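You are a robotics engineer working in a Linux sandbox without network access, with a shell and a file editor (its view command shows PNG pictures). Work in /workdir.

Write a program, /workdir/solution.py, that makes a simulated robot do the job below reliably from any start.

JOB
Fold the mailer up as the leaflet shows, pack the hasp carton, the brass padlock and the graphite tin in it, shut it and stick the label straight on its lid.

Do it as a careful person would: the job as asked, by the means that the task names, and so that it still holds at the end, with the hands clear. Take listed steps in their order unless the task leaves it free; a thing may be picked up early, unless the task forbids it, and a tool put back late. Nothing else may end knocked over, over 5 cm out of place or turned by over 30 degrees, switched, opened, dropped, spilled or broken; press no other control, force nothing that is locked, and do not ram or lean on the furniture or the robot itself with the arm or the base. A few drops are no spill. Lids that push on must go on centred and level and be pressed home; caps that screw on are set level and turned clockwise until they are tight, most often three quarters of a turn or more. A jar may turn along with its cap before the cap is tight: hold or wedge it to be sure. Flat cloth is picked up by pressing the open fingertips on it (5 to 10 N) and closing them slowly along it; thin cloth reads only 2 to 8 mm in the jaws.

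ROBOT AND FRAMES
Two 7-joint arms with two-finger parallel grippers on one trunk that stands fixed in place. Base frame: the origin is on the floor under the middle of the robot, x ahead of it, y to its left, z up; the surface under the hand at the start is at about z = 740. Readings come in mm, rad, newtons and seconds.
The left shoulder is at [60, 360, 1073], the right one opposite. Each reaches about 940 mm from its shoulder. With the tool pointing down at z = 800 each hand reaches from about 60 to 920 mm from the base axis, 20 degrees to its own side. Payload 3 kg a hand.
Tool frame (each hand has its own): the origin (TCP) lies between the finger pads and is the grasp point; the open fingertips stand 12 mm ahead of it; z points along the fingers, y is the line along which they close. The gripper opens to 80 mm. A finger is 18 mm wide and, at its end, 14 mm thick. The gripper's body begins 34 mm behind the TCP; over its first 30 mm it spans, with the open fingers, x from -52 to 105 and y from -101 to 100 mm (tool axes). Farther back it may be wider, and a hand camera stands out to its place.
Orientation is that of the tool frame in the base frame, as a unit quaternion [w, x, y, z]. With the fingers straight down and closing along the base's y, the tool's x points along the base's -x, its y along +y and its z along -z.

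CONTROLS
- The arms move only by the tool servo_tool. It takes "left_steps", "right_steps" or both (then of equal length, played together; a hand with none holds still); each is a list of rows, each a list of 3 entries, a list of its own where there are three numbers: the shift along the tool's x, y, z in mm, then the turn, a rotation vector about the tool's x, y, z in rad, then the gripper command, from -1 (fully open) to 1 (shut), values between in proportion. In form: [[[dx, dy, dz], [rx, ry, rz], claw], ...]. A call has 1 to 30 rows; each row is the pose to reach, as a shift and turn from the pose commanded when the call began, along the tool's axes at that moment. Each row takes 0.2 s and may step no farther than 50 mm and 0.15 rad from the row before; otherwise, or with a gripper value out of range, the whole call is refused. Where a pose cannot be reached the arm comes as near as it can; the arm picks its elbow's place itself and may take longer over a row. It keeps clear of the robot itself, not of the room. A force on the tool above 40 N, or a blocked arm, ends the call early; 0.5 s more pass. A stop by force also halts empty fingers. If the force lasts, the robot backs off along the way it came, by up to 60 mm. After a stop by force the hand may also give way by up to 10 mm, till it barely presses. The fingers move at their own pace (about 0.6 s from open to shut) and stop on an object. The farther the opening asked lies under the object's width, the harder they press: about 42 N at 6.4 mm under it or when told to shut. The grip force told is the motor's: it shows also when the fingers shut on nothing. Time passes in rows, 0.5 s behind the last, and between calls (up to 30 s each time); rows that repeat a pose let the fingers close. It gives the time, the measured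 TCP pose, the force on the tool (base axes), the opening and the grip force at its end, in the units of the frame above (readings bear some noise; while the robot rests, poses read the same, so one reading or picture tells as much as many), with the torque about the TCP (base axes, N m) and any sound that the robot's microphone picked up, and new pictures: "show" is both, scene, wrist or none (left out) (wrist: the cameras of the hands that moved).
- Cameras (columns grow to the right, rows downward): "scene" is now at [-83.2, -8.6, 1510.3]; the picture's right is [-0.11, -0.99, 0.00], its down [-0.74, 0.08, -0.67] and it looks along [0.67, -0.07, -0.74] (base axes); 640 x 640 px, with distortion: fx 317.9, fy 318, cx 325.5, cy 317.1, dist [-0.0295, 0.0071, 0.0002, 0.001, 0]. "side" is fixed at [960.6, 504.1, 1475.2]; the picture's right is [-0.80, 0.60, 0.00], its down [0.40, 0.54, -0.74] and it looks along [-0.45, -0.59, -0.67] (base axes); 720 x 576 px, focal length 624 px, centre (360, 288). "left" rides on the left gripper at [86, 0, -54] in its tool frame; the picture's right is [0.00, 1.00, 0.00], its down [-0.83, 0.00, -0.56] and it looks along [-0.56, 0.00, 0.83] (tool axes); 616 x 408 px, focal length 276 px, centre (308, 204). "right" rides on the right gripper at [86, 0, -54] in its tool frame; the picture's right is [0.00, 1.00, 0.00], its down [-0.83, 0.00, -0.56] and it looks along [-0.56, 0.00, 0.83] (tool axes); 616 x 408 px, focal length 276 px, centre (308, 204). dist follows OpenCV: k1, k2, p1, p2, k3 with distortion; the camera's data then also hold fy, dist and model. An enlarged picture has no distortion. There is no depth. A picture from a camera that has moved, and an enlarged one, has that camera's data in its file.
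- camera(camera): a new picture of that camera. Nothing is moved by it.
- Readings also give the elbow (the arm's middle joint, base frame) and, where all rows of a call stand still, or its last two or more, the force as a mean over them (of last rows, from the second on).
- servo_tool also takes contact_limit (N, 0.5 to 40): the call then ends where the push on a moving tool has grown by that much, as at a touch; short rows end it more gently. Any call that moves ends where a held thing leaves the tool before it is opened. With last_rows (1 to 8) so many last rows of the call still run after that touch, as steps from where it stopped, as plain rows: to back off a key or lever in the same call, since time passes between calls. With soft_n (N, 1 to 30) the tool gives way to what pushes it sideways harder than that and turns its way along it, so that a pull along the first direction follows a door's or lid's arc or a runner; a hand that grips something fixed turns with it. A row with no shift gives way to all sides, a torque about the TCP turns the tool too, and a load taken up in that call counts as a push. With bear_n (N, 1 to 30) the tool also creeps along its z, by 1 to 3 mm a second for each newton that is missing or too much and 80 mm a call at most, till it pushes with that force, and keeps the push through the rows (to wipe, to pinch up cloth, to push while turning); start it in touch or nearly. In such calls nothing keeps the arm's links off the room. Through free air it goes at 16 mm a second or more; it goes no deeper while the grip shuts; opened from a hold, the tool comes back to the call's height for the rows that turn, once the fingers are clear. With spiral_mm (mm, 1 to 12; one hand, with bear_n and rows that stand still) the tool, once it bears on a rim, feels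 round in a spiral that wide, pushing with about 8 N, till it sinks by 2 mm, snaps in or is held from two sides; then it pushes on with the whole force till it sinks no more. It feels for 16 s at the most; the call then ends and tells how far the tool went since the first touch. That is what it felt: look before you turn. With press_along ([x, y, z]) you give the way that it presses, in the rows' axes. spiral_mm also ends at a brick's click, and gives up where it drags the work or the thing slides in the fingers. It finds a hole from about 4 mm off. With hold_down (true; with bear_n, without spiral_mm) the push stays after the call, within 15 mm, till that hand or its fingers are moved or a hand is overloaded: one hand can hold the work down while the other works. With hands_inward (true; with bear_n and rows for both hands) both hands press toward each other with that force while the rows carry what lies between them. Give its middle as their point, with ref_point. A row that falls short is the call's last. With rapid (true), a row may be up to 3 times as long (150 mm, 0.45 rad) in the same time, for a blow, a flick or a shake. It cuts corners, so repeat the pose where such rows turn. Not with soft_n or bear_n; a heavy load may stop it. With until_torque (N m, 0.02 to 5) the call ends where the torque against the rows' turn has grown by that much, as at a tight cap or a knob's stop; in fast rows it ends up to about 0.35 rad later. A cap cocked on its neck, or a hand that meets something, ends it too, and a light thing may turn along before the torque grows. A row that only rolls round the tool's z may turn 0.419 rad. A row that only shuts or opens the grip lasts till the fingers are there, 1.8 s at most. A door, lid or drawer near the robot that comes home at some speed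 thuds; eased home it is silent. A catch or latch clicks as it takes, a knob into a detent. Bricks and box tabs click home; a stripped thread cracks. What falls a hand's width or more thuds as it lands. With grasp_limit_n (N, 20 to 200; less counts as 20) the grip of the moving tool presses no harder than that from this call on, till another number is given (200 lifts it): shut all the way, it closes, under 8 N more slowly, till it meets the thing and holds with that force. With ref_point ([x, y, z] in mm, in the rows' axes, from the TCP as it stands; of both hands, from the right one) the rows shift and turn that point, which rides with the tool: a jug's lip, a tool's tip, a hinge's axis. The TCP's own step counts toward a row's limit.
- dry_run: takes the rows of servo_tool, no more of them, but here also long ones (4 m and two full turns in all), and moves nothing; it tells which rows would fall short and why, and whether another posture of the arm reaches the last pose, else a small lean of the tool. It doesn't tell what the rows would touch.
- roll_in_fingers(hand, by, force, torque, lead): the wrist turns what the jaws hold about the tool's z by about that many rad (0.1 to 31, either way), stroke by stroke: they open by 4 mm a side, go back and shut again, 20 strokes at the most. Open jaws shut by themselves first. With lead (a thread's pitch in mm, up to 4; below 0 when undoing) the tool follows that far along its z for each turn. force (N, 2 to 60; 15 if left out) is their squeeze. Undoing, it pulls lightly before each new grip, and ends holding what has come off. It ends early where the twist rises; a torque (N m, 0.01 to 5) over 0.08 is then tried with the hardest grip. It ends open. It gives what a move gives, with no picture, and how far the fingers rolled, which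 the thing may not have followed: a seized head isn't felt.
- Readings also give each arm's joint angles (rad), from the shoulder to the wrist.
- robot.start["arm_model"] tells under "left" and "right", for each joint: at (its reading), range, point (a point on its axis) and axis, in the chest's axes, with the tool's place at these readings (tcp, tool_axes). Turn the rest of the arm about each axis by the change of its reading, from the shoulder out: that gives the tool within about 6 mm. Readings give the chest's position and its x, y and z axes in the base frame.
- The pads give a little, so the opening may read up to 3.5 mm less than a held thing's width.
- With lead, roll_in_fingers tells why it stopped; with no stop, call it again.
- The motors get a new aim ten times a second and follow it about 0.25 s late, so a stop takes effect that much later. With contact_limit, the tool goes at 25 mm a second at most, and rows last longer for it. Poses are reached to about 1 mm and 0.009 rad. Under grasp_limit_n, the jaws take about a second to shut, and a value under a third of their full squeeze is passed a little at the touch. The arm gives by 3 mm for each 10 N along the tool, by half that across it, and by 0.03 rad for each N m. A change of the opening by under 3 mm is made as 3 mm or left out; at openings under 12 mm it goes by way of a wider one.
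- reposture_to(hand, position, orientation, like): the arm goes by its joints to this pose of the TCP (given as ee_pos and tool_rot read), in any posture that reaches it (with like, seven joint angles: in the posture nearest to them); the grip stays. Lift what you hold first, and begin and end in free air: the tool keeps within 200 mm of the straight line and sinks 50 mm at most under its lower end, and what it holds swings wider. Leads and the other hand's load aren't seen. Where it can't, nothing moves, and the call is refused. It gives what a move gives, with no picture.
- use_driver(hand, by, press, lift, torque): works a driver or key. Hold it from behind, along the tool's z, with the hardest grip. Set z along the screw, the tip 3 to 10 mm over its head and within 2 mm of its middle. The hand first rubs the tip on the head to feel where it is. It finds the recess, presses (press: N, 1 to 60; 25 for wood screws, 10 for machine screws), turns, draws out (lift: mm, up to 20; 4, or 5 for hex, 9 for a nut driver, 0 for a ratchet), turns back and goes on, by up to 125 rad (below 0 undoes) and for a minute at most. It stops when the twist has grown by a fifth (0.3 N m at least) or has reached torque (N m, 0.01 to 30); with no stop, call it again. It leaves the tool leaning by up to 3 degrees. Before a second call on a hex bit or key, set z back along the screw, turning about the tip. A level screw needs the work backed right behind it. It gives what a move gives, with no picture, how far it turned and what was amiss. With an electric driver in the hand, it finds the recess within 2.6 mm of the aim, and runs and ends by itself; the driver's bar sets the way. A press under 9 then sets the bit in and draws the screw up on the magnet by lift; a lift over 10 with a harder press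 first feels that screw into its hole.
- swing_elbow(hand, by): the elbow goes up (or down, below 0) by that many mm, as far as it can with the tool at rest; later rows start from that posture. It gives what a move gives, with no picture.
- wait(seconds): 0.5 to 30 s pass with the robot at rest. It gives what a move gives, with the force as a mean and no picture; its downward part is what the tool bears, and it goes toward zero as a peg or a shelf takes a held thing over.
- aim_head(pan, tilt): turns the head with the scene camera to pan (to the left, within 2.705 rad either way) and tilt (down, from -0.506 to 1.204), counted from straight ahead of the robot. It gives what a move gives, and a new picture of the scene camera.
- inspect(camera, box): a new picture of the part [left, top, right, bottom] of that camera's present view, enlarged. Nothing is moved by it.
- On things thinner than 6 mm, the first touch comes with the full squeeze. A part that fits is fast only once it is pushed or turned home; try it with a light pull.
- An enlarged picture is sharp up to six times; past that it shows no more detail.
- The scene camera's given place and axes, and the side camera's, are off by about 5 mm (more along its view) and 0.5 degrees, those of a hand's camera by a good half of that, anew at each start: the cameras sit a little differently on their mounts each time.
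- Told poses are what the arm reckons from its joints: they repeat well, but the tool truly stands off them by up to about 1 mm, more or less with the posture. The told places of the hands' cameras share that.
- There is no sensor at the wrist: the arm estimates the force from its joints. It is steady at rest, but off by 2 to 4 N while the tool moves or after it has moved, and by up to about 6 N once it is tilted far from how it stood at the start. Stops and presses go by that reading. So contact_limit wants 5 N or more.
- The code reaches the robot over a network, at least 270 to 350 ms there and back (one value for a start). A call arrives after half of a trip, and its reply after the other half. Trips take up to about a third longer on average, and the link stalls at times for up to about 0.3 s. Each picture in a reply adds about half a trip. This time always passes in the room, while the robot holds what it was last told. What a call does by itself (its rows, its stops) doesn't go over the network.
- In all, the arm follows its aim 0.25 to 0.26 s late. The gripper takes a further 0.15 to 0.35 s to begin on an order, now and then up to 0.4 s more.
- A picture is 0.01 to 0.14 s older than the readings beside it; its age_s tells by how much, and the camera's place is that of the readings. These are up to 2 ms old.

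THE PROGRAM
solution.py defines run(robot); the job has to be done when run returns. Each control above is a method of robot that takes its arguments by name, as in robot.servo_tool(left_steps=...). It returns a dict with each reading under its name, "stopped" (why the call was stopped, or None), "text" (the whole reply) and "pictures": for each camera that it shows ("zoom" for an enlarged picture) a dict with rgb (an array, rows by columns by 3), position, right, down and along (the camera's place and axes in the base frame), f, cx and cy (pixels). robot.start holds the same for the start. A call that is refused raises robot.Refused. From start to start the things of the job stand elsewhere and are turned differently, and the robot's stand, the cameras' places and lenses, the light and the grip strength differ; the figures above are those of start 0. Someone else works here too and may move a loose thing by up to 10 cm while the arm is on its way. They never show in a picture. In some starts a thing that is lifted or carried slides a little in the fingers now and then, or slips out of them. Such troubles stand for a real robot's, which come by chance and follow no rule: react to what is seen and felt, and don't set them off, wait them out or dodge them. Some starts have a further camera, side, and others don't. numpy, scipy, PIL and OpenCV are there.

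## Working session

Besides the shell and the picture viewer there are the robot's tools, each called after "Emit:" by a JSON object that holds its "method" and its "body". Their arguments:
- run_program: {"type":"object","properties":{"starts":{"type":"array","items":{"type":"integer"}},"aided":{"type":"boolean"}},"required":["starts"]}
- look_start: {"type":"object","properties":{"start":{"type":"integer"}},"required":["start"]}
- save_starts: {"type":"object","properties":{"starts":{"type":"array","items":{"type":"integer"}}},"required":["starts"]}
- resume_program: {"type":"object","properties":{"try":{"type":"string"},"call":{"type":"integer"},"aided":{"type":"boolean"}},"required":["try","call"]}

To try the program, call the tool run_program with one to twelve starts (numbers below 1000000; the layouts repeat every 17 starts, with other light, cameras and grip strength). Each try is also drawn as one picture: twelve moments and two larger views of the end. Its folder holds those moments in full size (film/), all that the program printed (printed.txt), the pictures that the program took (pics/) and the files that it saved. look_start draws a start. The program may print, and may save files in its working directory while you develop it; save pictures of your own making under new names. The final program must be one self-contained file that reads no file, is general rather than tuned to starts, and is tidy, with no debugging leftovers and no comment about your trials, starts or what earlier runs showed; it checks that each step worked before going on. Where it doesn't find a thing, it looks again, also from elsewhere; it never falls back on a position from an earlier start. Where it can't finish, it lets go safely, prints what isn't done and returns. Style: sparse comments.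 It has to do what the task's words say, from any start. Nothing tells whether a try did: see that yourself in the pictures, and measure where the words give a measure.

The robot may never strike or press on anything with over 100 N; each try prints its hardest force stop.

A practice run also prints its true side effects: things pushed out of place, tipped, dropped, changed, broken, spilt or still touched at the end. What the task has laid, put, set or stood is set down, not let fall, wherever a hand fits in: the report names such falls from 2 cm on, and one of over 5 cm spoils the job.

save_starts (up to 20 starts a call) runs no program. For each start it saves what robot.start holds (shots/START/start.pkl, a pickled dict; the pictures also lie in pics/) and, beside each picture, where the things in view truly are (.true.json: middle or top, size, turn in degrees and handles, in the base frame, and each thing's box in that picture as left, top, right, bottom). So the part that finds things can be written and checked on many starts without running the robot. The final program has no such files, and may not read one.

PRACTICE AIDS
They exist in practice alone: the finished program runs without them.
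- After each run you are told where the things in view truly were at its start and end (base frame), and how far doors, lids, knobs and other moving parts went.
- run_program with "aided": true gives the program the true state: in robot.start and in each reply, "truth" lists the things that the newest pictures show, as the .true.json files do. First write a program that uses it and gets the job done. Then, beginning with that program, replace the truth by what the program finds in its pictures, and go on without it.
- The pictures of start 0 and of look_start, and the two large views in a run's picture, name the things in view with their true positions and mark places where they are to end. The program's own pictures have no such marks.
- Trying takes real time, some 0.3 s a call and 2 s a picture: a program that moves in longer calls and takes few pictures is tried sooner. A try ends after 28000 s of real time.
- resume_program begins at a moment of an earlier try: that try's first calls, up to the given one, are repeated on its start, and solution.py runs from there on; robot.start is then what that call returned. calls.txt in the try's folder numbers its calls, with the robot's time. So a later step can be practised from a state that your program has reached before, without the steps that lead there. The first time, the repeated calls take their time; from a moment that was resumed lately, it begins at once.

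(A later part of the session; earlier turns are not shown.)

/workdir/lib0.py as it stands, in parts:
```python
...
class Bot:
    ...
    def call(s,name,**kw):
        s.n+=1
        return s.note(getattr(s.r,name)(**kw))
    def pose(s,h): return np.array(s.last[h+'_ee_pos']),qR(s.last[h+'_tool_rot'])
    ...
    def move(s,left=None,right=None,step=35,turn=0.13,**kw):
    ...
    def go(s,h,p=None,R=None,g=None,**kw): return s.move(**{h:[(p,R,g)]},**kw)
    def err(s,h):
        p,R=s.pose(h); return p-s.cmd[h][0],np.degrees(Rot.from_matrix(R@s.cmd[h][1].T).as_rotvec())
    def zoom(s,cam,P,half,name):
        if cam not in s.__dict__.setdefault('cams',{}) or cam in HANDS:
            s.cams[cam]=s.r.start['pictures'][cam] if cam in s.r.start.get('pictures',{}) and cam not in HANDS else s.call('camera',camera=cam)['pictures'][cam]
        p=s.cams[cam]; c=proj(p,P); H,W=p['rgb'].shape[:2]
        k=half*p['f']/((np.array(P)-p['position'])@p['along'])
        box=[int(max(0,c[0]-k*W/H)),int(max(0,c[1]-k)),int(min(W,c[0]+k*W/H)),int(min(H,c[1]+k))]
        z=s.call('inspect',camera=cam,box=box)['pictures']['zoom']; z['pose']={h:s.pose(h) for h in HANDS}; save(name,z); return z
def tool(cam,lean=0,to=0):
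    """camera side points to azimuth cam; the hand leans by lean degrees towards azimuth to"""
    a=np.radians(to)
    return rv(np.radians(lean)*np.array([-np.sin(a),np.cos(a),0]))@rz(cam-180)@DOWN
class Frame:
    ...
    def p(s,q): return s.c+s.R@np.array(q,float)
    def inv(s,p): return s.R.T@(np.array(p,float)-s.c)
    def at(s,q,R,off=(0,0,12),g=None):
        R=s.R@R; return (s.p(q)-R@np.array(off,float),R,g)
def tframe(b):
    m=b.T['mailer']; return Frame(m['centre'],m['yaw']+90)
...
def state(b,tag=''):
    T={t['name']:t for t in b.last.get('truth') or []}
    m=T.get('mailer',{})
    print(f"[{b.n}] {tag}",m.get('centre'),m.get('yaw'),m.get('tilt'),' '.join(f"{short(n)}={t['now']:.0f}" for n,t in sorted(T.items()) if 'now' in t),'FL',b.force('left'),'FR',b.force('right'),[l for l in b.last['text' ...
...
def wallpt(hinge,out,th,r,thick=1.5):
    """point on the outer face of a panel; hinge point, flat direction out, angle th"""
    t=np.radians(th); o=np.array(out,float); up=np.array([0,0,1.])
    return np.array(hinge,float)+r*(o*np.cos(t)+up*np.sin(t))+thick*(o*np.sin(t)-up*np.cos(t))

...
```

```bash
cd /workdir; ls; cat lib0.py; cat solution.py
```

```text
__pycache__
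lg
lib0.py
mont
pics
runs
shots
solution.py
start0
tmp
import numpy as np, cv2, json, pickle
from scipy.spatial.transform import Rotation as Rot
def qR(q): return Rot.from_quat([q[1],q[2],q[3],q[0]]).as_matrix()
def rv(v): return Rot.from_rotvec(v).as_matrix()
def rx(d): return rv([np.radians(d),0,0])
def ry(d): return rv([0,np.radians(d),0])
def rz(d): return rv([0,0,np.radians(d)])
DOWN=np.array([[-1.,0,0],[0,1,0],[0,0,-1]])
HANDS=('left','right')
np.set_printoptions(precision=1,suppress=True,linewidth=200)
def save(name,p):
    cv2.imwrite(name+'.png',p['rgb'][:,:,::-1])
    pickle.dump(p,open(name+'.pkl','wb'))
def proj(p,P):
    d=np.array(P,float)-p['position']; z=d@p['along']
    return np.stack([p['cx']+p['f']*(d@p['right'])/z,p['cy']+p['f']*(d@p['down'])/z],-1)
class Abort(Exception): pass
class Bot:
    def __init__(s,robot):
        s.r=robot; s.last=robot.start; s.T={}; s.n=0
        s.cmd={h:s.pose(h) for h in HANDS}
        s.gap={h:(80. if s.last[h+'_gripper_width']>78 else 0.) for h in HANDS}
        s.note(s.last)
    def note(s,r):
        for t in r.get('truth') or []: s.T[t['name']]=t
        if 'left_ee_pos' in r: s.last=r
        return r
    def call(s,name,**kw):
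        s.n+=1
        return s.note(getattr(s.r,name)(**kw))
    def pose(s,h): return np.array(s.last[h+'_ee_pos']),qR(s.last[h+'_tool_rot'])
    def force(s,h): return np.array(s.last[h+'_ft_force'])
    def rows(s,h,way,step,turn):
        p0,R0=s.cmd[h]; g=s.gap[h]; out=[]
        for w in way:
            p=p0 if w[0] is None else np.array(w[0],float)
            R=R0 if len(w)<2 or w[1] is None else w[1]
            if len(w)>2 and w[2] is not None: g=w[2]
            d=Rot.from_matrix(R0.T@R).as_rotvec()
            n=int(max(1,np.ceil(np.linalg.norm(p-p0)/step-1e-6),np.ceil(np.linalg.norm(d)/turn)))
            out+=[(p0+(p-p0)*(i+1)/n,R0@rv(d*(i+1)/n),g) for i in range(n)]
            p0,R0=p,R
        return out
    def move(s,left=None,right=None,step=35,turn=0.13,**kw):
        plan={h:s.rows(h,w,step,turn) for h,w in zip(HANDS,(left,right)) if w}
        n=max(len(v) for v in plan.values())
        for v in plan.values(): v+=[v[-1]]*(n-len(v))
        for i in range(0,n,30):
            a={}
            for h,v in plan.items():
                p0,R0=s.cmd[h]
                a[h+'_steps']=[[(R0.T@(p-p0)).tolist(),Rot.from_matrix(R0.T@R).as_rotvec().tolist(),float(np.clip(1-g/40,-1,1))] for p,R,g in v[i:i+30]]
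            r=s.call('servo_tool',**a,**kw)
            for h,v in plan.items():
                p,R,g=v[i:i+30][-1]; s.cmd[h]=(p,R); s.gap[h]=g
                short=[x for k,x in r.items() if k.startswith(h+' hand out of reach')]
                if short: print('  SHORT',h,short[0][:150]); raise Abort
                if short or r['stopped'] or 'bear_n' in kw or 'soft_n' in kw: s.cmd[h]=s.pose(h)
            if r['stopped']:
                print('  stopped:',r['stopped'][:110])
                if 'contact_limit' not in kw: raise Abort
                break
        return r
    def go(s,h,p=None,R=None,g=None,**kw): return s.move(**{h:[(p,R,g)]},**kw)
    def err(s,h):
        p,R=s.pose(h); return p-s.cmd[h][0],np.degrees(Rot.from_matrix(R@s.cmd[h][1].T).as_rotvec())
    def zoom(s,cam,P,half,name):
        if cam not in s.__dict__.setdefault('cams',{}) or cam in HANDS:
            s.cams[cam]=s.r.start['pictures'][cam] if cam in s.r.start.get('pictures',{}) and cam not in HANDS else s.call('camera',camera=cam)['pictures'][cam]
        p=s.cams[cam]; c=proj(p,P); H,W=p['rgb'].shape[:2]
        k=half*p['f']/((np.array(P)-p['position'])@p['along'])
        box=[int(max(0,c[0]-k*W/H)),int(max(0,c[1]-k)),int(min(W,c[0]+k*W/H)),int(min(H,c[1]+k))]
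        z=s.call('inspect',camera=cam,box=box)['pictures']['zoom']; z['pose']={h:s.pose(h) for h in HANDS}; save(name,z); return z
def tool(cam,lean=0,to=0):
    """camera side points to azimuth cam; the hand leans by lean degrees towards azimuth to"""
    a=np.radians(to)
    return rv(np.radians(lean)*np.array([-np.sin(a),np.cos(a),0]))@rz(cam-180)@DOWN
class Frame:
    def __init__(s,c,yaw): s.c=np.array([c[0],c[1],740.]); s.yaw=yaw; s.R=rz(yaw)
    def p(s,q): return s.c+s.R@np.array(q,float)
    def inv(s,p): return s.R.T@(np.array(p,float)-s.c)
    def at(s,q,R,off=(0,0,12),g=None):
        R=s.R@R; return (s.p(q)-R@np.array(off,float),R,g)
def tframe(b):
    m=b.T['mailer']; return Frame(m['centre'],m['yaw']+90)
def short(n): return ''.join(w[0] for w in n.split()[1:]).upper()
def state(b,tag=''):
    T={t['name']:t for t in b.last.get('truth') or []}
    m=T.get('mailer',{})
    print(f"[{b.n}] {tag}",m.get('centre'),m.get('yaw'),m.get('tilt'),' '.join(f"{short(n)}={t['now']:.0f}" for n,t in sorted(T.items()) if 'now' in t),'FL',b.force('left'),'FR',b.force('right'),[l for l in b.last['text'].split('\n') if 'sound' in l or 'heard' in l] or '')
def dry(b,left=None,right=None):
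    a={}
    for h,w in zip(HANDS,(left,right)):
        if w:
            p0,R0=b.cmd[h]
            a[h+'_steps']=[[(R0.T@(p-p0)).tolist(),Rot.from_matrix(R0.T@R).as_rotvec().tolist(),float(np.clip(1-(b.gap[h] if g is None else g)/40,-1,1))] for p,R,g in w]
    return b.call('dry_run',**a)
import sys as _s
def quiet(): _s.stdout=open('log.txt','w',buffering=1)
def ang(b,n): 
    return [t['now'] for t in b.last['truth'] if short(t['name'])==n and 'now' in t][0] if any(short(t['name'])==n and 'now' in t for t in b.last['truth']) else None
def projd(p,P):
    d=np.array(P,float)-p['position']; z=d@p['along']; x=d@p['right']/z; y=d@p['down']/z
    if 'dist' in p:
        k1,k2,p1,p2,k3=p['dist']; r=x*x+y*y; k=1+r*(k1+r*(k2+r*k3))
        x,y=x*k+2*p1*x*y+p2*(r+2*x*x),y*k+p1*(r+2*y*y)+2*p2*x*y
    return np.stack([p['cx']+p['f']*x,p['cy']+p.get('fy',p['f'])*y],-1)
def truths(i):
    import glob
    T={}
    for f in glob.glob(f'/workdir/shots/{i}/pics/*.true.json'):
        for t in json.load(open(f))['things']: T[t['name']]=t
    return T
def wallpt(hinge,out,th,r,thick=1.5):
    """point on the outer face of a panel; hinge point, flat direction out, angle th"""
    t=np.radians(th); o=np.array(out,float); up=np.array([0,0,1.])
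    return np.array(hinge,float)+r*(o*np.cos(t)+up*np.sin(t))+thick*(o*np.sin(t)-up*np.cos(t))

def dev(f):
    def run(robot):
        quiet(); b=Bot(robot)
        try: f(b)
        except Abort: state(b,'ABORT')
    return run
import sys; sys.path.insert(0,'/workdir')
from lib0 import *
@dev
def run(b):
    F=tframe(b); G=Frame([419+59,F.c[1]],0)
    RR=tool(0); RL=tool(0,35,180)
    b.move(right=[F.at([40,0,120],tool(-90),g=80),F.at([40,0,100],RR),F.at([40,0,6],RR)],left=[G.at([-100,300,200],tool(90),g=0),G.at([-140,250,150],RL)])
    b.move(right=[(None,)]*5,bear_n=7); state(b,'press')
    for k in range(1,5):
        M=Frame(F.c+(G.c-F.c)*k/4,F.yaw+(G.yaw-F.yaw)*k/4)
        p,R,_=M.at([40,0,-3],RR); p[2]=b.cmd['right'][0][2]
        b.move(right=[(p,R)],step=6,turn=0.05,bear_n=7); state(b,'dragged'); print(M.c,M.yaw-90,b.pose('right')[0],p)
    b.move(right=[(None,)]*4,bear_n=14,hold_down=True); state(b,'press')
    b.call('camera',camera='scene'); F=tframe(b); K=(8.7,0,12); V=60
    if F.c[0]>G.c[0]+15: return
    b.move(left=[F.at([-140,V+100,60],RL,K),F.at([-135,V,30],RL,K),F.at([-130,V,-20],RL,K),F.at([-105,V,-20],RL,K)]); state(b,'under')
    b.zoom('side',F.p([-50,0,30]),150,'s0')
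    H=[-56.5,V,1.5]; O=[-1,0,0]
    for u,z in ((-104,-12),(-103,-5),(-100,2),(-96,10),(-90,20)):
        b.move(left=[F.at([u,V,z],RL,K)]); state(b,f'z{z}'); print(b.err('left'))
    back=F.at([-118,V,-5],RL,K)
    for th in (45,70,90,110,130,150):
        b.move(left=[F.at(wallpt(H,O,t,42),RL,K) for t in list(range(35,th,10))+[th]],step=10); state(b,f'th{th}'); print(b.err('left'))
        if th==110: b.zoom('side',F.p([-50,0,30]),150,'s1')
        b.move(left=[F.at(wallpt(H,O,t,42),RL,K) for t in range(th,34,-10)]+[back],step=10); state(b,'  rel')
    for i in range(3): b.call('wait',seconds=10); state(b)
```

View /workdir/start0/pics/000_scene.png

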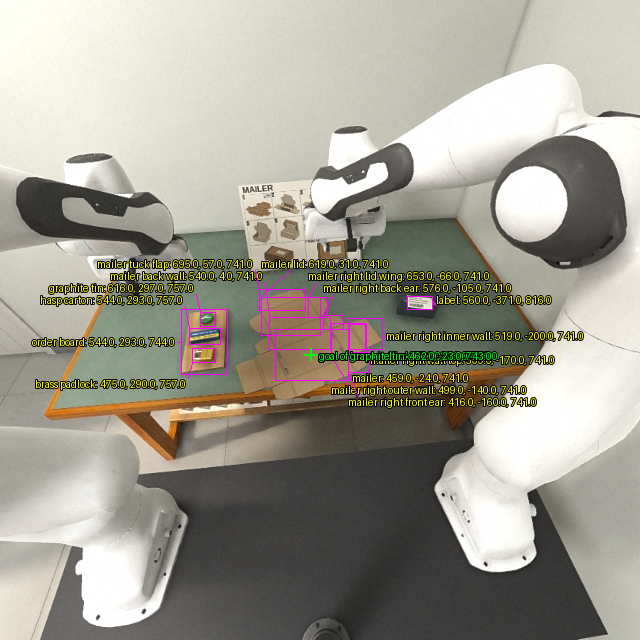

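View /workdir/runs/002_start0/leaf.png

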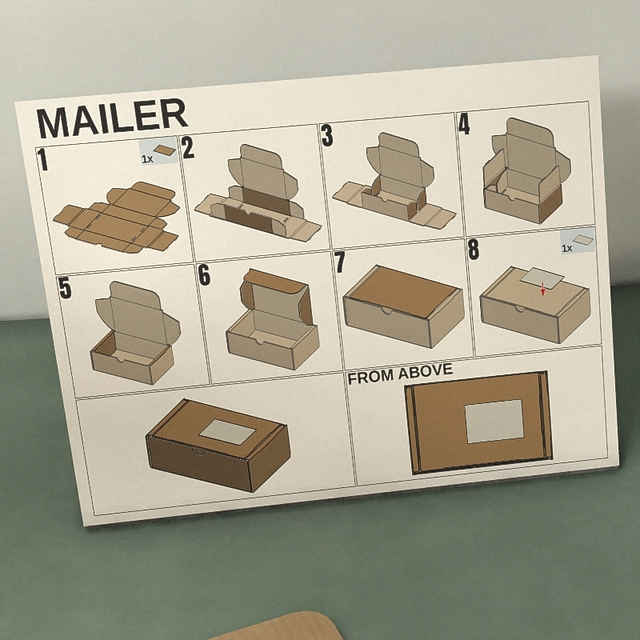

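```bash
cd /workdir
cat > solution.py <<'E'
import sys; sys.path.insert(0,'/workdir')
from lib0 import *
@dev
def run(b):
    F=tframe(b); G=Frame([419+70,F.c[1]],0)
    RL=tool(90); RR=tool(-90)
    b.move(left=[F.at([80,180,150],RL,g=0),F.at([80,180,10],RL),F.at([80,180,0.3],RL)],right=[F.at([80,-180,150],RR,g=0),F.at([80,-180,10],RR),F.at([80,-180,0.3],RR)]); state(b,'down')
    Ms=[Frame(F.c+(G.c-F.c)*k/8,F.yaw+(G.yaw-F.yaw)*k/8) for k in range(9)]
    b.move(left=[M.at([69,180,0.3],RL) for M in Ms],right=[M.at([69,-180,0.3],RR) for M in Ms],step=12); state(b,'pushed'); print(G.c,b.err('left'),b.err('right'))
    b.move(left=[G.at([75,180,0.3],RL),G.at([75,180,60],RL),G.at([0,280,160],RL)],right=[G.at([75,-180,0.3],RR),G.at([75,-180,60],RR),G.at([40,-150,160],RR)])
    b.call('camera',camera='scene'); state(b); F=tframe(b)
    RR=tool(180,40,0); RL=tool(0,35,180); KR=(-7,0,11)
    b.move(right=[F.at([5,-45,80],RR,KR,g=30),F.at([5,-45,6],RR,KR)],left=[F.at([-120,280,160],tool(90)),F.at([-140,220,150],RL)])
    b.move(right=[(None,)]*5,bear_n=14,press_along=(b.cmd['right'][1].T@[0,0,-1]).tolist(),hold_down=True); state(b,'press'); print(F.inv(b.pose('right')[0]))
    K=(8.7,0,12); V=65
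    b.move(left=[F.at([-140,V+100,60],RL,K),F.at([-135,V,30],RL,K),F.at([-128,V,-16],RL,K),F.at([-108,V,-16],RL,K)]); state(b,'under')
    b.zoom('side',F.p([-50,0,30]),150,'s0')
    H=[-56.5,V,1.5]; O=[-1,0,0]
    for u,z in ((-105,-12),(-103,-5),(-100,2),(-96,10),(-90,20)):
        b.move(left=[F.at([u,V,z],RL,K)]); state(b,f'z{z}'); print(b.err('left'))
    back=F.at([-108,V,-5],RL,K)
    for th in (45,70,90,110,130,150):
        b.move(left=[F.at(wallpt(H,O,t,42),RL,K) for t in list(range(35,th,10))+[th]],step=10); state(b,f'th{th}'); print(b.err('left'))
        if th==110: b.zoom('side',F.p([-50,0,30]),150,'s1')
        b.move(left=[F.at(wallpt(H,O,t,42),RL,K) for t in range(th,34,-10)]+[back],step=10); state(b,'  rel')
    for i in range(3): b.call('wait',seconds=10); state(b)
    b.zoom('side',F.p([-50,0,30]),150,'s2')
E
```

```text
(no output)
```

Emit:
{"method": "run_program", "body": {"starts": [16], "aided": true}}

```text
start 16: the program ran to its end; ended at 94 s after 30 calls; force stops 0; side effects: lo box is still touched; picture: runs/017_start16/film.png
truly, at the start (base frame, mm): mailer middle [541.0, -78.0, 741.0], turned -81.0 degrees; hasp carton middle [680.0, 253.0, 757.0], turned -69.0 degrees; mailer inside top [545.0, -78.0, 743.0], turned -81.0 degrees; brass padlock middle [613.0, 232.0, 757.0], turned 12.0 degrees; graphite tin middle [749.0, 275.0, 757.0], turned -72.0 degrees; label middle [675.0, -374.0, 816.0], turned -122.0 degrees; mailer right back ear middle [641.0, -179.0, 741.0], turned to 0.0 degrees (shut 90.0, open 0.0); mailer right lid wing middle [725.0, -155.0, 741.0], turned to 0.0 degrees (shut 90.0, open 0.0); mailer right wall top middle [564.0, -231.0, 741.0], turned to 0.0 degrees (shut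 90.0, open 0.0); mailer right outer wall middle [559.0, -199.0, 741.0], turned to -0.0 degrees (shut 90.0, open 0.0); mailer right inner wall middle [569.0, -263.0, 741.0], turned to 0.0 degrees (shut 90.0, open 0.0); mailer back wall middle [625.0, -65.0, 741.0], turned to -0.0 degrees (shut 90.0, open 0.0); label feeder middle [725.0, -405.0, 777.0], turned -122.0 degrees; order board middle [680.0, 253.0, 744.0], turned -72.0 degrees; mailer lid middle [708.0, -53.0, 741.0], turned to -0.0 degrees (shut 90.0, open 0.0); mailer right front ear middle [475.0, -204.0, 741.0], turned to -0.0 degrees (shut 90.0, open 0.0)
truly, at the end (base frame, mm): mailer middle [500.0, -76.0, 741.0], turned -95.0 degrees; hasp carton middle [680.0, 253.0, 757.0], turned -69.0 degrees; mailer inside top [504.0, -77.0, 743.0], turned -95.0 degrees; brass padlock middle [613.0, 232.0, 757.0], turned 12.0 degrees; graphite tin middle [749.0, 275.0, 757.0], turned -72.0 degrees; label middle [675.0, -374.0, 816.0], turned -122.0 degrees; mailer right outer wall middle [490.0, -198.0, 742.0], turned to 0.0 degrees (shut 90.0, open 0.0); mailer front wall middle [433.0, -71.0, 768.0], turned to 68.9 degrees (shut 90.0, open 0.0); mailer back wall middle [585.0, -83.0, 741.0], turned to 0.0 degrees (shut 90.0, open 0.0); mailer left front ear middle [442.0, 43.0, 767.0], turned to -0.6 degrees (shut 90.0, open 0.0); mailer right front ear middle [424.0, -185.0, 767.0], turned to -0.6 degrees (shut 90.0, open 0.0); mailer right back ear middle [575.0, -197.0, 742.0], turned to 0.0 degrees (shut 90.0, open 0.0); mailer right wall top middle [488.0, -231.0, 742.0], turned to -0.0 degrees (shut 90.0, open 0.0); mailer right inner wall middle [485.0, -262.0, 742.0], turned to 0.0 degrees (shut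 90.0, open 0.0); mailer left outer wall middle [510.0, 46.0, 742.0], turned to 0.0 degrees (shut 90.0, open 0.0); mailer left wall top middle [512.0, 78.0, 742.0], turned to -0.0 degrees (shut 90.0, open 0.0)
truly, parts that move: mailer right back ear turns from 90 (shut) to 0 (open) degrees: 0 at the start, 0 to 0 on the way, 0 at the end; mailer right lid wing turns from 90 (shut) to 0 (open) degrees: 0 at the start, 0 to 0 on the way, 0 at the end; mailer right wall top turns from 90 (shut) to 0 (open) degrees: 0 at the start, 0 to 0 on the way, -0 at the end; mailer right outer wall turns from 90 (shut) to 0 (open) degrees: -0 at the start, -0 to -0 on the way, 0 at the end; mailer right inner wall turns from 90 (shut) to 0 (open) degrees: 0 at the start, 0 to 0 on the way, 0 at the end; mailer back wall turns from 90 (shut) to 0 (open) degrees: -0 at the start, -0 to -0 on the way, 0 at the end; mailer lid turns from 90 (shut) to 0 (open) degrees: -0 at the start, -0 to -0 on the way, 0 at the end; mailer right front ear turns from 90 (shut) to 0 (open) degrees: -0 at the start, -0.6 to -0 on the way, -0.6 at the end
```

```bash
cd /workdir; ./lg
```

```text
[1] down [541, -78, 741] -81 0 FL [ 0.5 -0.3 0. ] FR [-2.6 0.5 1.9] 
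[2] pushed [491, -78, 742] -90 0 FL [ 0.9 -0.4 -0.8] FR [-1. 0.5 -1.5] 
[489. -78. 740.] (([ 0.4, -0.7, 0.6]), ([-0.2, -0. , 0.2])) (([-0.2, -0.4, 0.2]), ([ 0.1, -0.1, 0.1]))
[4] [491, -78, 742] -90 0 FL [-0.1 0.2 -0.8] FR [-1.5 0.1 0.6] 
[6] press [491, -78, 741] -90 0 FL [ 0.3 2.1 -0.3] FR [-5.3 -3.7 15.1] 
[ 7. -45.2 17.9]
[7] under [491, -78, 741] -90 0 FL [1. 1. 0.2] FR [-5.4 -3.8 15.5] 
[9] z-12 [492, -78, 741] -90 0 FL [-0.9 1.4 -0.5] FR [-5. -2.6 14.5] 
(([-0.1, -0.5, 0.1]), ([-0.1, 0.2, 0.2]))
[10] z-5 [493, -77, 741] -91 0 FW=7 FL [-2.3 2.6 -2.1] FR [-1.9 -2.5 13. ] 
(([-0.6, -0.9, 0.2]), ([-0.1, 0.2, 0.2]))
[11] z2 [494, -77, 742] -91 0 FW=12 FL [-3.5 2.1 -4.6] FR [ 0.3 -0.4 11.8] 
(([-0.8, -0.2, -0.8]), ([0.1, 0.2, 0.1]))
[12] z10 [496, -77, 742] -92 0 FW=20 FL [-2.4 1. -4.2] FR [-0.1 1. 14.3] 
(([-0.8, -0.2, -0.5]), ([0.1, 0.2, 0.1]))
[13] z20 [496, -77, 741] -92 0 FW=32 FL [-2.9 2.2 -2. ] FR [ 1. 1.7 13.8] 
(([-0.7, -0.1, 0.3]), ([0.1, 0.3, 0.1]))
[14] th45 [496, -77, 741] -92 0 FW=41 FL [-0.6 0.6 -1.7] FR [ 0.6 1.2 14. ] 
(([-0.2, -0.6, 0.2]), ([0.1, 0.2, 0.1]))
[15] rel [496, -77, 741] -92 0 FW=18 FL [0.4 1.9 0.3] FR [ 0.5 1.4 14.7] 
[16] th70 [497, -76, 741] -93 0 FW=58 FL [-4.8 1.5 -2.9] FR [ 1.4 1.9 13.3] 
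(([-1.9, -0.3, 0.2]), ([ 0.1, 0.1, -0.2]))
[17] rel [497, -76, 741] -93 0 FW=27 FL [2.1 0.4 1.2] FR [ 1.4 1.7 13.7] 
[18] th90 [500, -76, 741] -95 0 FW=71 FL [-4.5 1.1 -1.9] FR [ 2. 0.6 13.8] 
(([-0.7, -0.5, 0.2]), ([ 0.1, -0. , -0.1]))
[19] rel [500, -76, 741] -94 0 FW=35 FL [ 1. -0.6 -1. ] FR [ 2. 0.6 13.8] 
[20] th110 [500, -76, 741] -94 0 FW=90 FL [-5.2 0.4 -0.3] FR [ 1.8 0.5 13.7] 
(([-1.1, -0.4, 1. ]), ([ 0. , -0. , -0.1]))
[22] rel [500, -76, 741] -94 0 FW=46 FL [-0.5 1.5 0.3] FR [ 1.9 0.5 13.7] 
[23] th130 [500, -76, 741] -95 0 FW=111 FL [-5.4 1.8 2.8] FR [ 2.2 0.3 13.2] 
(([-1.2, -0.5, 1.1]), ([ 0. , -0.1, -0.1]))
[24] rel [500, -76, 741] -95 0 FW=56 FL [1.1 0.3 0.7] FR [ 2. 0.2 13.7] 
[25] th150 [500, -76, 741] -95 0 FW=134 FL [-1.8 -0.5 8.8] FR [ 1.9 0.2 13.7] 
(([ 1.1, -1.5, 3.8]), ([-0.2, -0.4, -0.2]))
[26] rel [500, -76, 741] -95 0 FW=69 LFE=-1 RFE=-1 FL [ 0.4 1.9 -0.4] FR [ 1.9 0.3 13.8] 
[27] [500, -76, 741] -95 0 FW=69 LFE=-1 RFE=-1 FL [ 0.4 1.9 -0.4] FR [ 1.4 0. 13.8] 
[28] [500, -76, 741] -95 0 FW=69 LFE=-1 RFE=-1 FL [ 0.3 1.9 -0.3] FR [ 1.3 -0.1 13.7] 
[29] [500, -76, 741] -95 0 FW=69 LFE=-1 RFE=-1 FL [ 0.5 2. -0.4] FR [ 1.2 0.2 13.9] 
```

```bash
cd /workdir
ls runs/017_start16; ./mont 2 720 's[012].png'
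```

```text
calls.txt
film
film.png
log.txt
pics
printed.txt
s0.pkl
s0.png
s1.pkl
s1.png
s2.pkl
s2.png
solution.py
```

View /workdir/tmp/a.png

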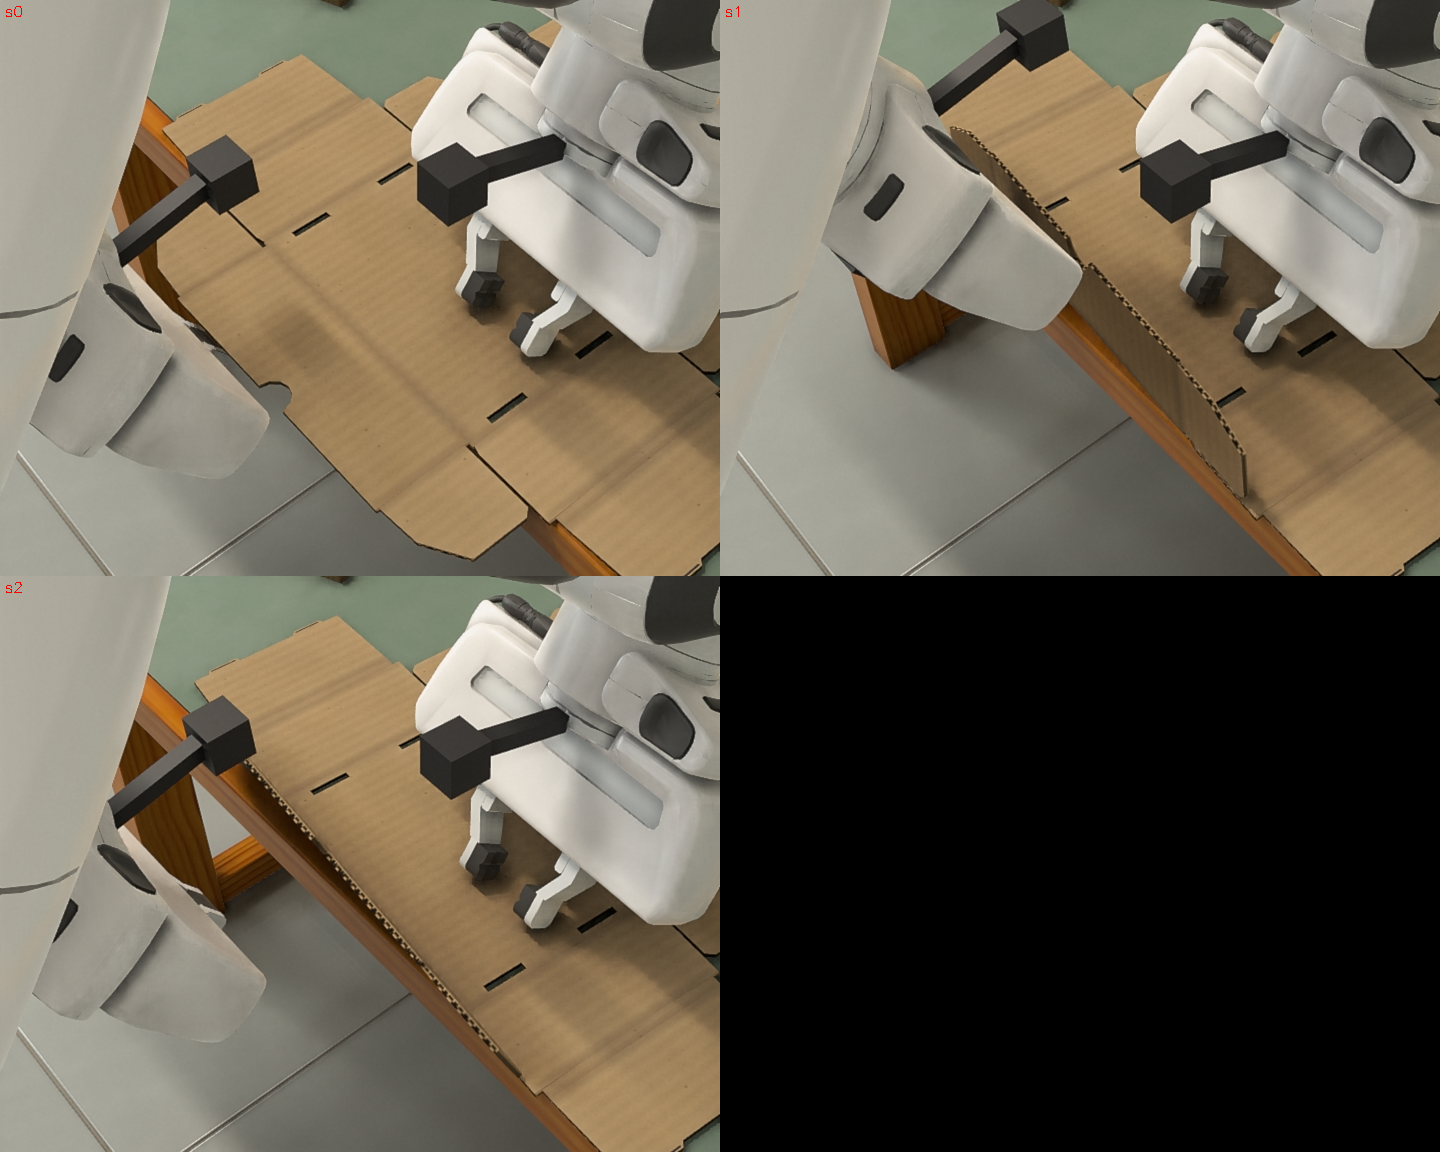

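```bash
cd /workdir; cat > solution.py <<'E'
import sys; sys.path.insert(0,'/workdir')
from lib0 import *
@dev
def run(b):
    b.gap['right']=30
    F=tframe(b); state(b)
    RR=tool(180,40,0); RL=tool(0,35,180); KR=(-7,0,11); K=(8.7,0,12); V=50
    H=[-56.5,V,1.5]; O=[-1,0,0]
    def rel(th):
        b.move(left=[F.at(wallpt(H,O,t,42,3),RL,K) for t in range(th,19,-10)],step=10); state(b,'  rel')
    def push(th,r=42):
        b.move(left=[F.at(wallpt(H,O,t,r),RL,K) for t in list(range(30,th,10))+[th]],step=10); state(b,f'th{th}'); print(b.err('left'))
    push(95); rel(95)
    push(95); 
    for s in (2,8,20): b.call('wait',seconds=s); state(b,'hold')
    rel(95)
    b.move(right=[F.at([5,-45,8],RR,KR),F.at([40,-45,8],RR,KR),F.at([40,-45,4],RR,KR)])
    b.move(right=[(None,)]*5,bear_n=18,press_along=(b.cmd['right'][1].T@[0,0,-1]).tolist(),hold_down=True); state(b,'press')
    for th in (130,150,165,178,186):
        F=tframe(b); push(th); b.call('wait',seconds=1); state(b); rel(th)
    b.zoom('side',F.p([-50,0,30]),150,'s2')
E
```

```text
(no output)
```

Emit:
{"method": "resume_program", "body": {"try": "017_start16", "call": 19, "aided": true}}

```text
start 16: the program ran to its end; ended at 83 s after 8 calls; force stops 1, the hardest at 40 N; side effects: lo box is still touched; picture: runs/018_start16/film.png
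truly, at the start (base frame, mm): mailer middle [541.0, -78.0, 741.0], turned -81.0 degrees; hasp carton middle [680.0, 253.0, 757.0], turned -69.0 degrees; mailer inside top [545.0, -78.0, 743.0], turned -81.0 degrees; brass padlock middle [613.0, 232.0, 757.0], turned 12.0 degrees; graphite tin middle [749.0, 275.0, 757.0], turned -72.0 degrees; label middle [675.0, -374.0, 816.0], turned -122.0 degrees; mailer right back ear middle [641.0, -179.0, 741.0], turned to 0.0 degrees (shut 90.0, open 0.0); mailer right lid wing middle [725.0, -155.0, 741.0], turned to 0.0 degrees (shut 90.0, open 0.0); mailer right wall top middle [564.0, -231.0, 741.0], turned to 0.0 degrees (shut 90.0, open 0.0); mailer right outer wall middle [559.0, -199.0, 741.0], turned to -0.0 degrees (shut 90.0, open 0.0); mailer right inner wall middle [569.0, -263.0, 741.0], turned to 0.0 degrees (shut 90.0, open 0.0); mailer back wall middle [625.0, -65.0, 741.0], turned to -0.0 degrees (shut 90.0, open 0.0); label feeder middle [725.0, -405.0, 777.0], turned -122.0 degrees; order board middle [680.0, 253.0, 744.0], turned -72.0 degrees; mailer lid middle [708.0, -53.0, 741.0], turned to -0.0 degrees (shut 90.0, open 0.0); mailer right front ear middle [475.0, -204.0, 741.0], turned to -0.0 degrees (shut 90.0, open 0.0)
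truly, at the end (base frame, mm): mailer middle [520.0, -76.0, 741.0], turned -99.0 degrees; hasp carton middle [680.0, 253.0, 757.0], turned -69.0 degrees; mailer inside top [524.0, -77.0, 743.0], turned -99.0 degrees; brass padlock middle [613.0, 232.0, 757.0], turned 12.0 degrees; graphite tin middle [749.0, 275.0, 757.0], turned -72.0 degrees; label middle [675.0, -374.0, 816.0], turned -122.0 degrees; mailer front wall middle [445.0, -65.0, 762.0], turned to 46.3 degrees (shut 90.0, open 0.0); mailer right outer wall middle [502.0, -198.0, 742.0], turned to 0.0 degrees (shut 90.0, open 0.0); mailer back wall middle [605.0, -90.0, 742.0], turned to 0.0 degrees (shut 90.0, open 0.0); mailer left front ear middle [463.0, 49.0, 761.0], turned to 0.0 degrees (shut 90.0, open 0.0); mailer right back ear middle [586.0, -203.0, 742.0], turned to 0.0 degrees (shut 90.0, open 0.0); mailer right front ear middle [428.0, -178.0, 761.0], turned to 0.0 degrees (shut 90.0, open 0.0); mailer right wall top middle [497.0, -229.0, 742.0], turned to -0.0 degrees (shut 90.0, open 0.0); mailer right inner wall middle [492.0, -261.0, 742.0], turned to 0.0 degrees (shut 90.0, open 0.0); mailer left outer wall middle [539.0, 45.0, 742.0], turned to 0.2 degrees (shut 90.0, open 0.0); mailer lid middle [688.0, -102.0, 742.0], turned to -0.0 degrees (shut 90.0, open 0.0)
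truly, parts that move: mailer right back ear turns from 90 (shut) to 0 (open) degrees: 0 at the start, 0 to 0 on the way, 0 at the end; mailer right lid wing turns from 90 (shut) to 0 (open) degrees: 0 at the start, 0 to 0 on the way, 0 at the end; mailer right wall top turns from 90 (shut) to 0 (open) degrees: 0 at the start, 0 to 0 on the way, -0 at the end; mailer right outer wall turns from 90 (shut) to 0 (open) degrees: -0 at the start, -0 to -0 on the way, 0 at the end; mailer right inner wall turns from 90 (shut) to 0 (open) degrees: 0 at the start, 0 to 0 on the way, 0 at the end; mailer back wall turns from 90 (shut) to 0 (open) degrees: -0 at the start, -0 to -0 on the way, 0 at the end; mailer lid turns from 90 (shut) to 0 (open) degrees: -0 at the start, -0 to -0 on the way, -0 at the end; mailer right front ear turns from 90 (shut) to 0 (open) degrees: -0 at the start, -0 to -0 on the way, 0 at the end
```

```bash
cd /workdir; ./lg
```

```text
[0] [500, -76, 741] -94 0 FW=35 FL [ 1. -0.6 -1. ] FR [ 2. 0.6 13.8] 
[1] th95 [506, -76, 741] -99 0 FW=80 FL [-5.2 1.9 -1.4] FR [ 3.2 0.4 13.2] 
(([-1. , -0.1, -0.2]), ([-0.2, 0.3, 0.1]))
[2] rel [506, -76, 741] -99 0 FW=39 FL [ 0.9 0.7 -0.7] FR [ 3.1 0. 13.5] 
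[3] th95 [506, -76, 741] -99 0 FW=81 FL [-4. -0.3 2.1] FR [ 3.2 0.1 13.3] 
(([-0.9, -0.8, 0.6]), ([-0.4, 0.1, -0.2]))
[4] hold [506, -76, 741] -99 0 FW=81 FL [-3.8 1. -1. ] FR [ 3.1 0.3 13.2] 
[5] hold [506, -76, 741] -99 0 FW=81 FL [-3.6 1.1 -1. ] FR [ 3.1 0.1 13.3] 
[6] hold [506, -76, 741] -99 0 FW=81 FL [-3.6 1.1 -1. ] FR [ 2.9 0.2 13.2] 
[7] rel [506, -76, 741] -99 0 FW=46 FL [0.1 0.6 0.4] FR [ 2.6 0.3 13.7] 
 stopped: stopped in row 3 (right hand): the force on the tool passed its limit at 40 N (the readings are from after the
[8] ABORT [520, -76, 741] -99 0 FW=46 FL [0.4 1.9 0.6] FR [-0.8 -0.1 2. ] 
```

```bash
cd /workdir; cat > solution.py <<'E'
import sys; sys.path.insert(0,'/workdir')
from lib0 import *
@dev
def run(b):
    b.gap['right']=30
    F=tframe(b); state(b)
    RR=tool(180,40,0); RL=tool(0,35,180); KR=(-7,0,11); K=(8.7,0,12); V=40
    H=[-56.5,V,1.5]; O=[-1,0,0]
    def rel(th):
        b.move(left=[F.at(wallpt(H,O,t,42,3),RL,K) for t in range(th,29,-10)],step=10); state(b,'  rel')
    def push(th,r=42):
        b.move(left=[F.at(wallpt(H,O,t,r),RL,K) for t in list(range(30,th,10))+[th]],step=10); state(b,f'th{th}'); print(b.err('left'))
    p0=b.cmd['right'][0].copy()
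    b.go('right',p0+[0,0,25]); print('lifted by',b.pose('right')[0]-p0); b.cmd['right']=b.pose('right')
    b.move(right=[F.at([35,-30,20],RR,KR,g=60),F.at([35,-30,7],RR,KR)])
    b.move(right=[(None,)]*5,bear_n=25,press_along=(b.cmd['right'][1].T@[0,0,-1]).tolist(),hold_down=True); state(b,'press')
    for th in (130,150,165,176,182):
        F=tframe(b); push(th); rel(th)
    push(182); b.call('wait',seconds=5); state(b); rel(182)
    push(182); b.call('wait',seconds=25); state(b); rel(182)
    b.zoom('side',F.p([-50,0,30]),150,'s2')
E
```

```text
(no output)
```

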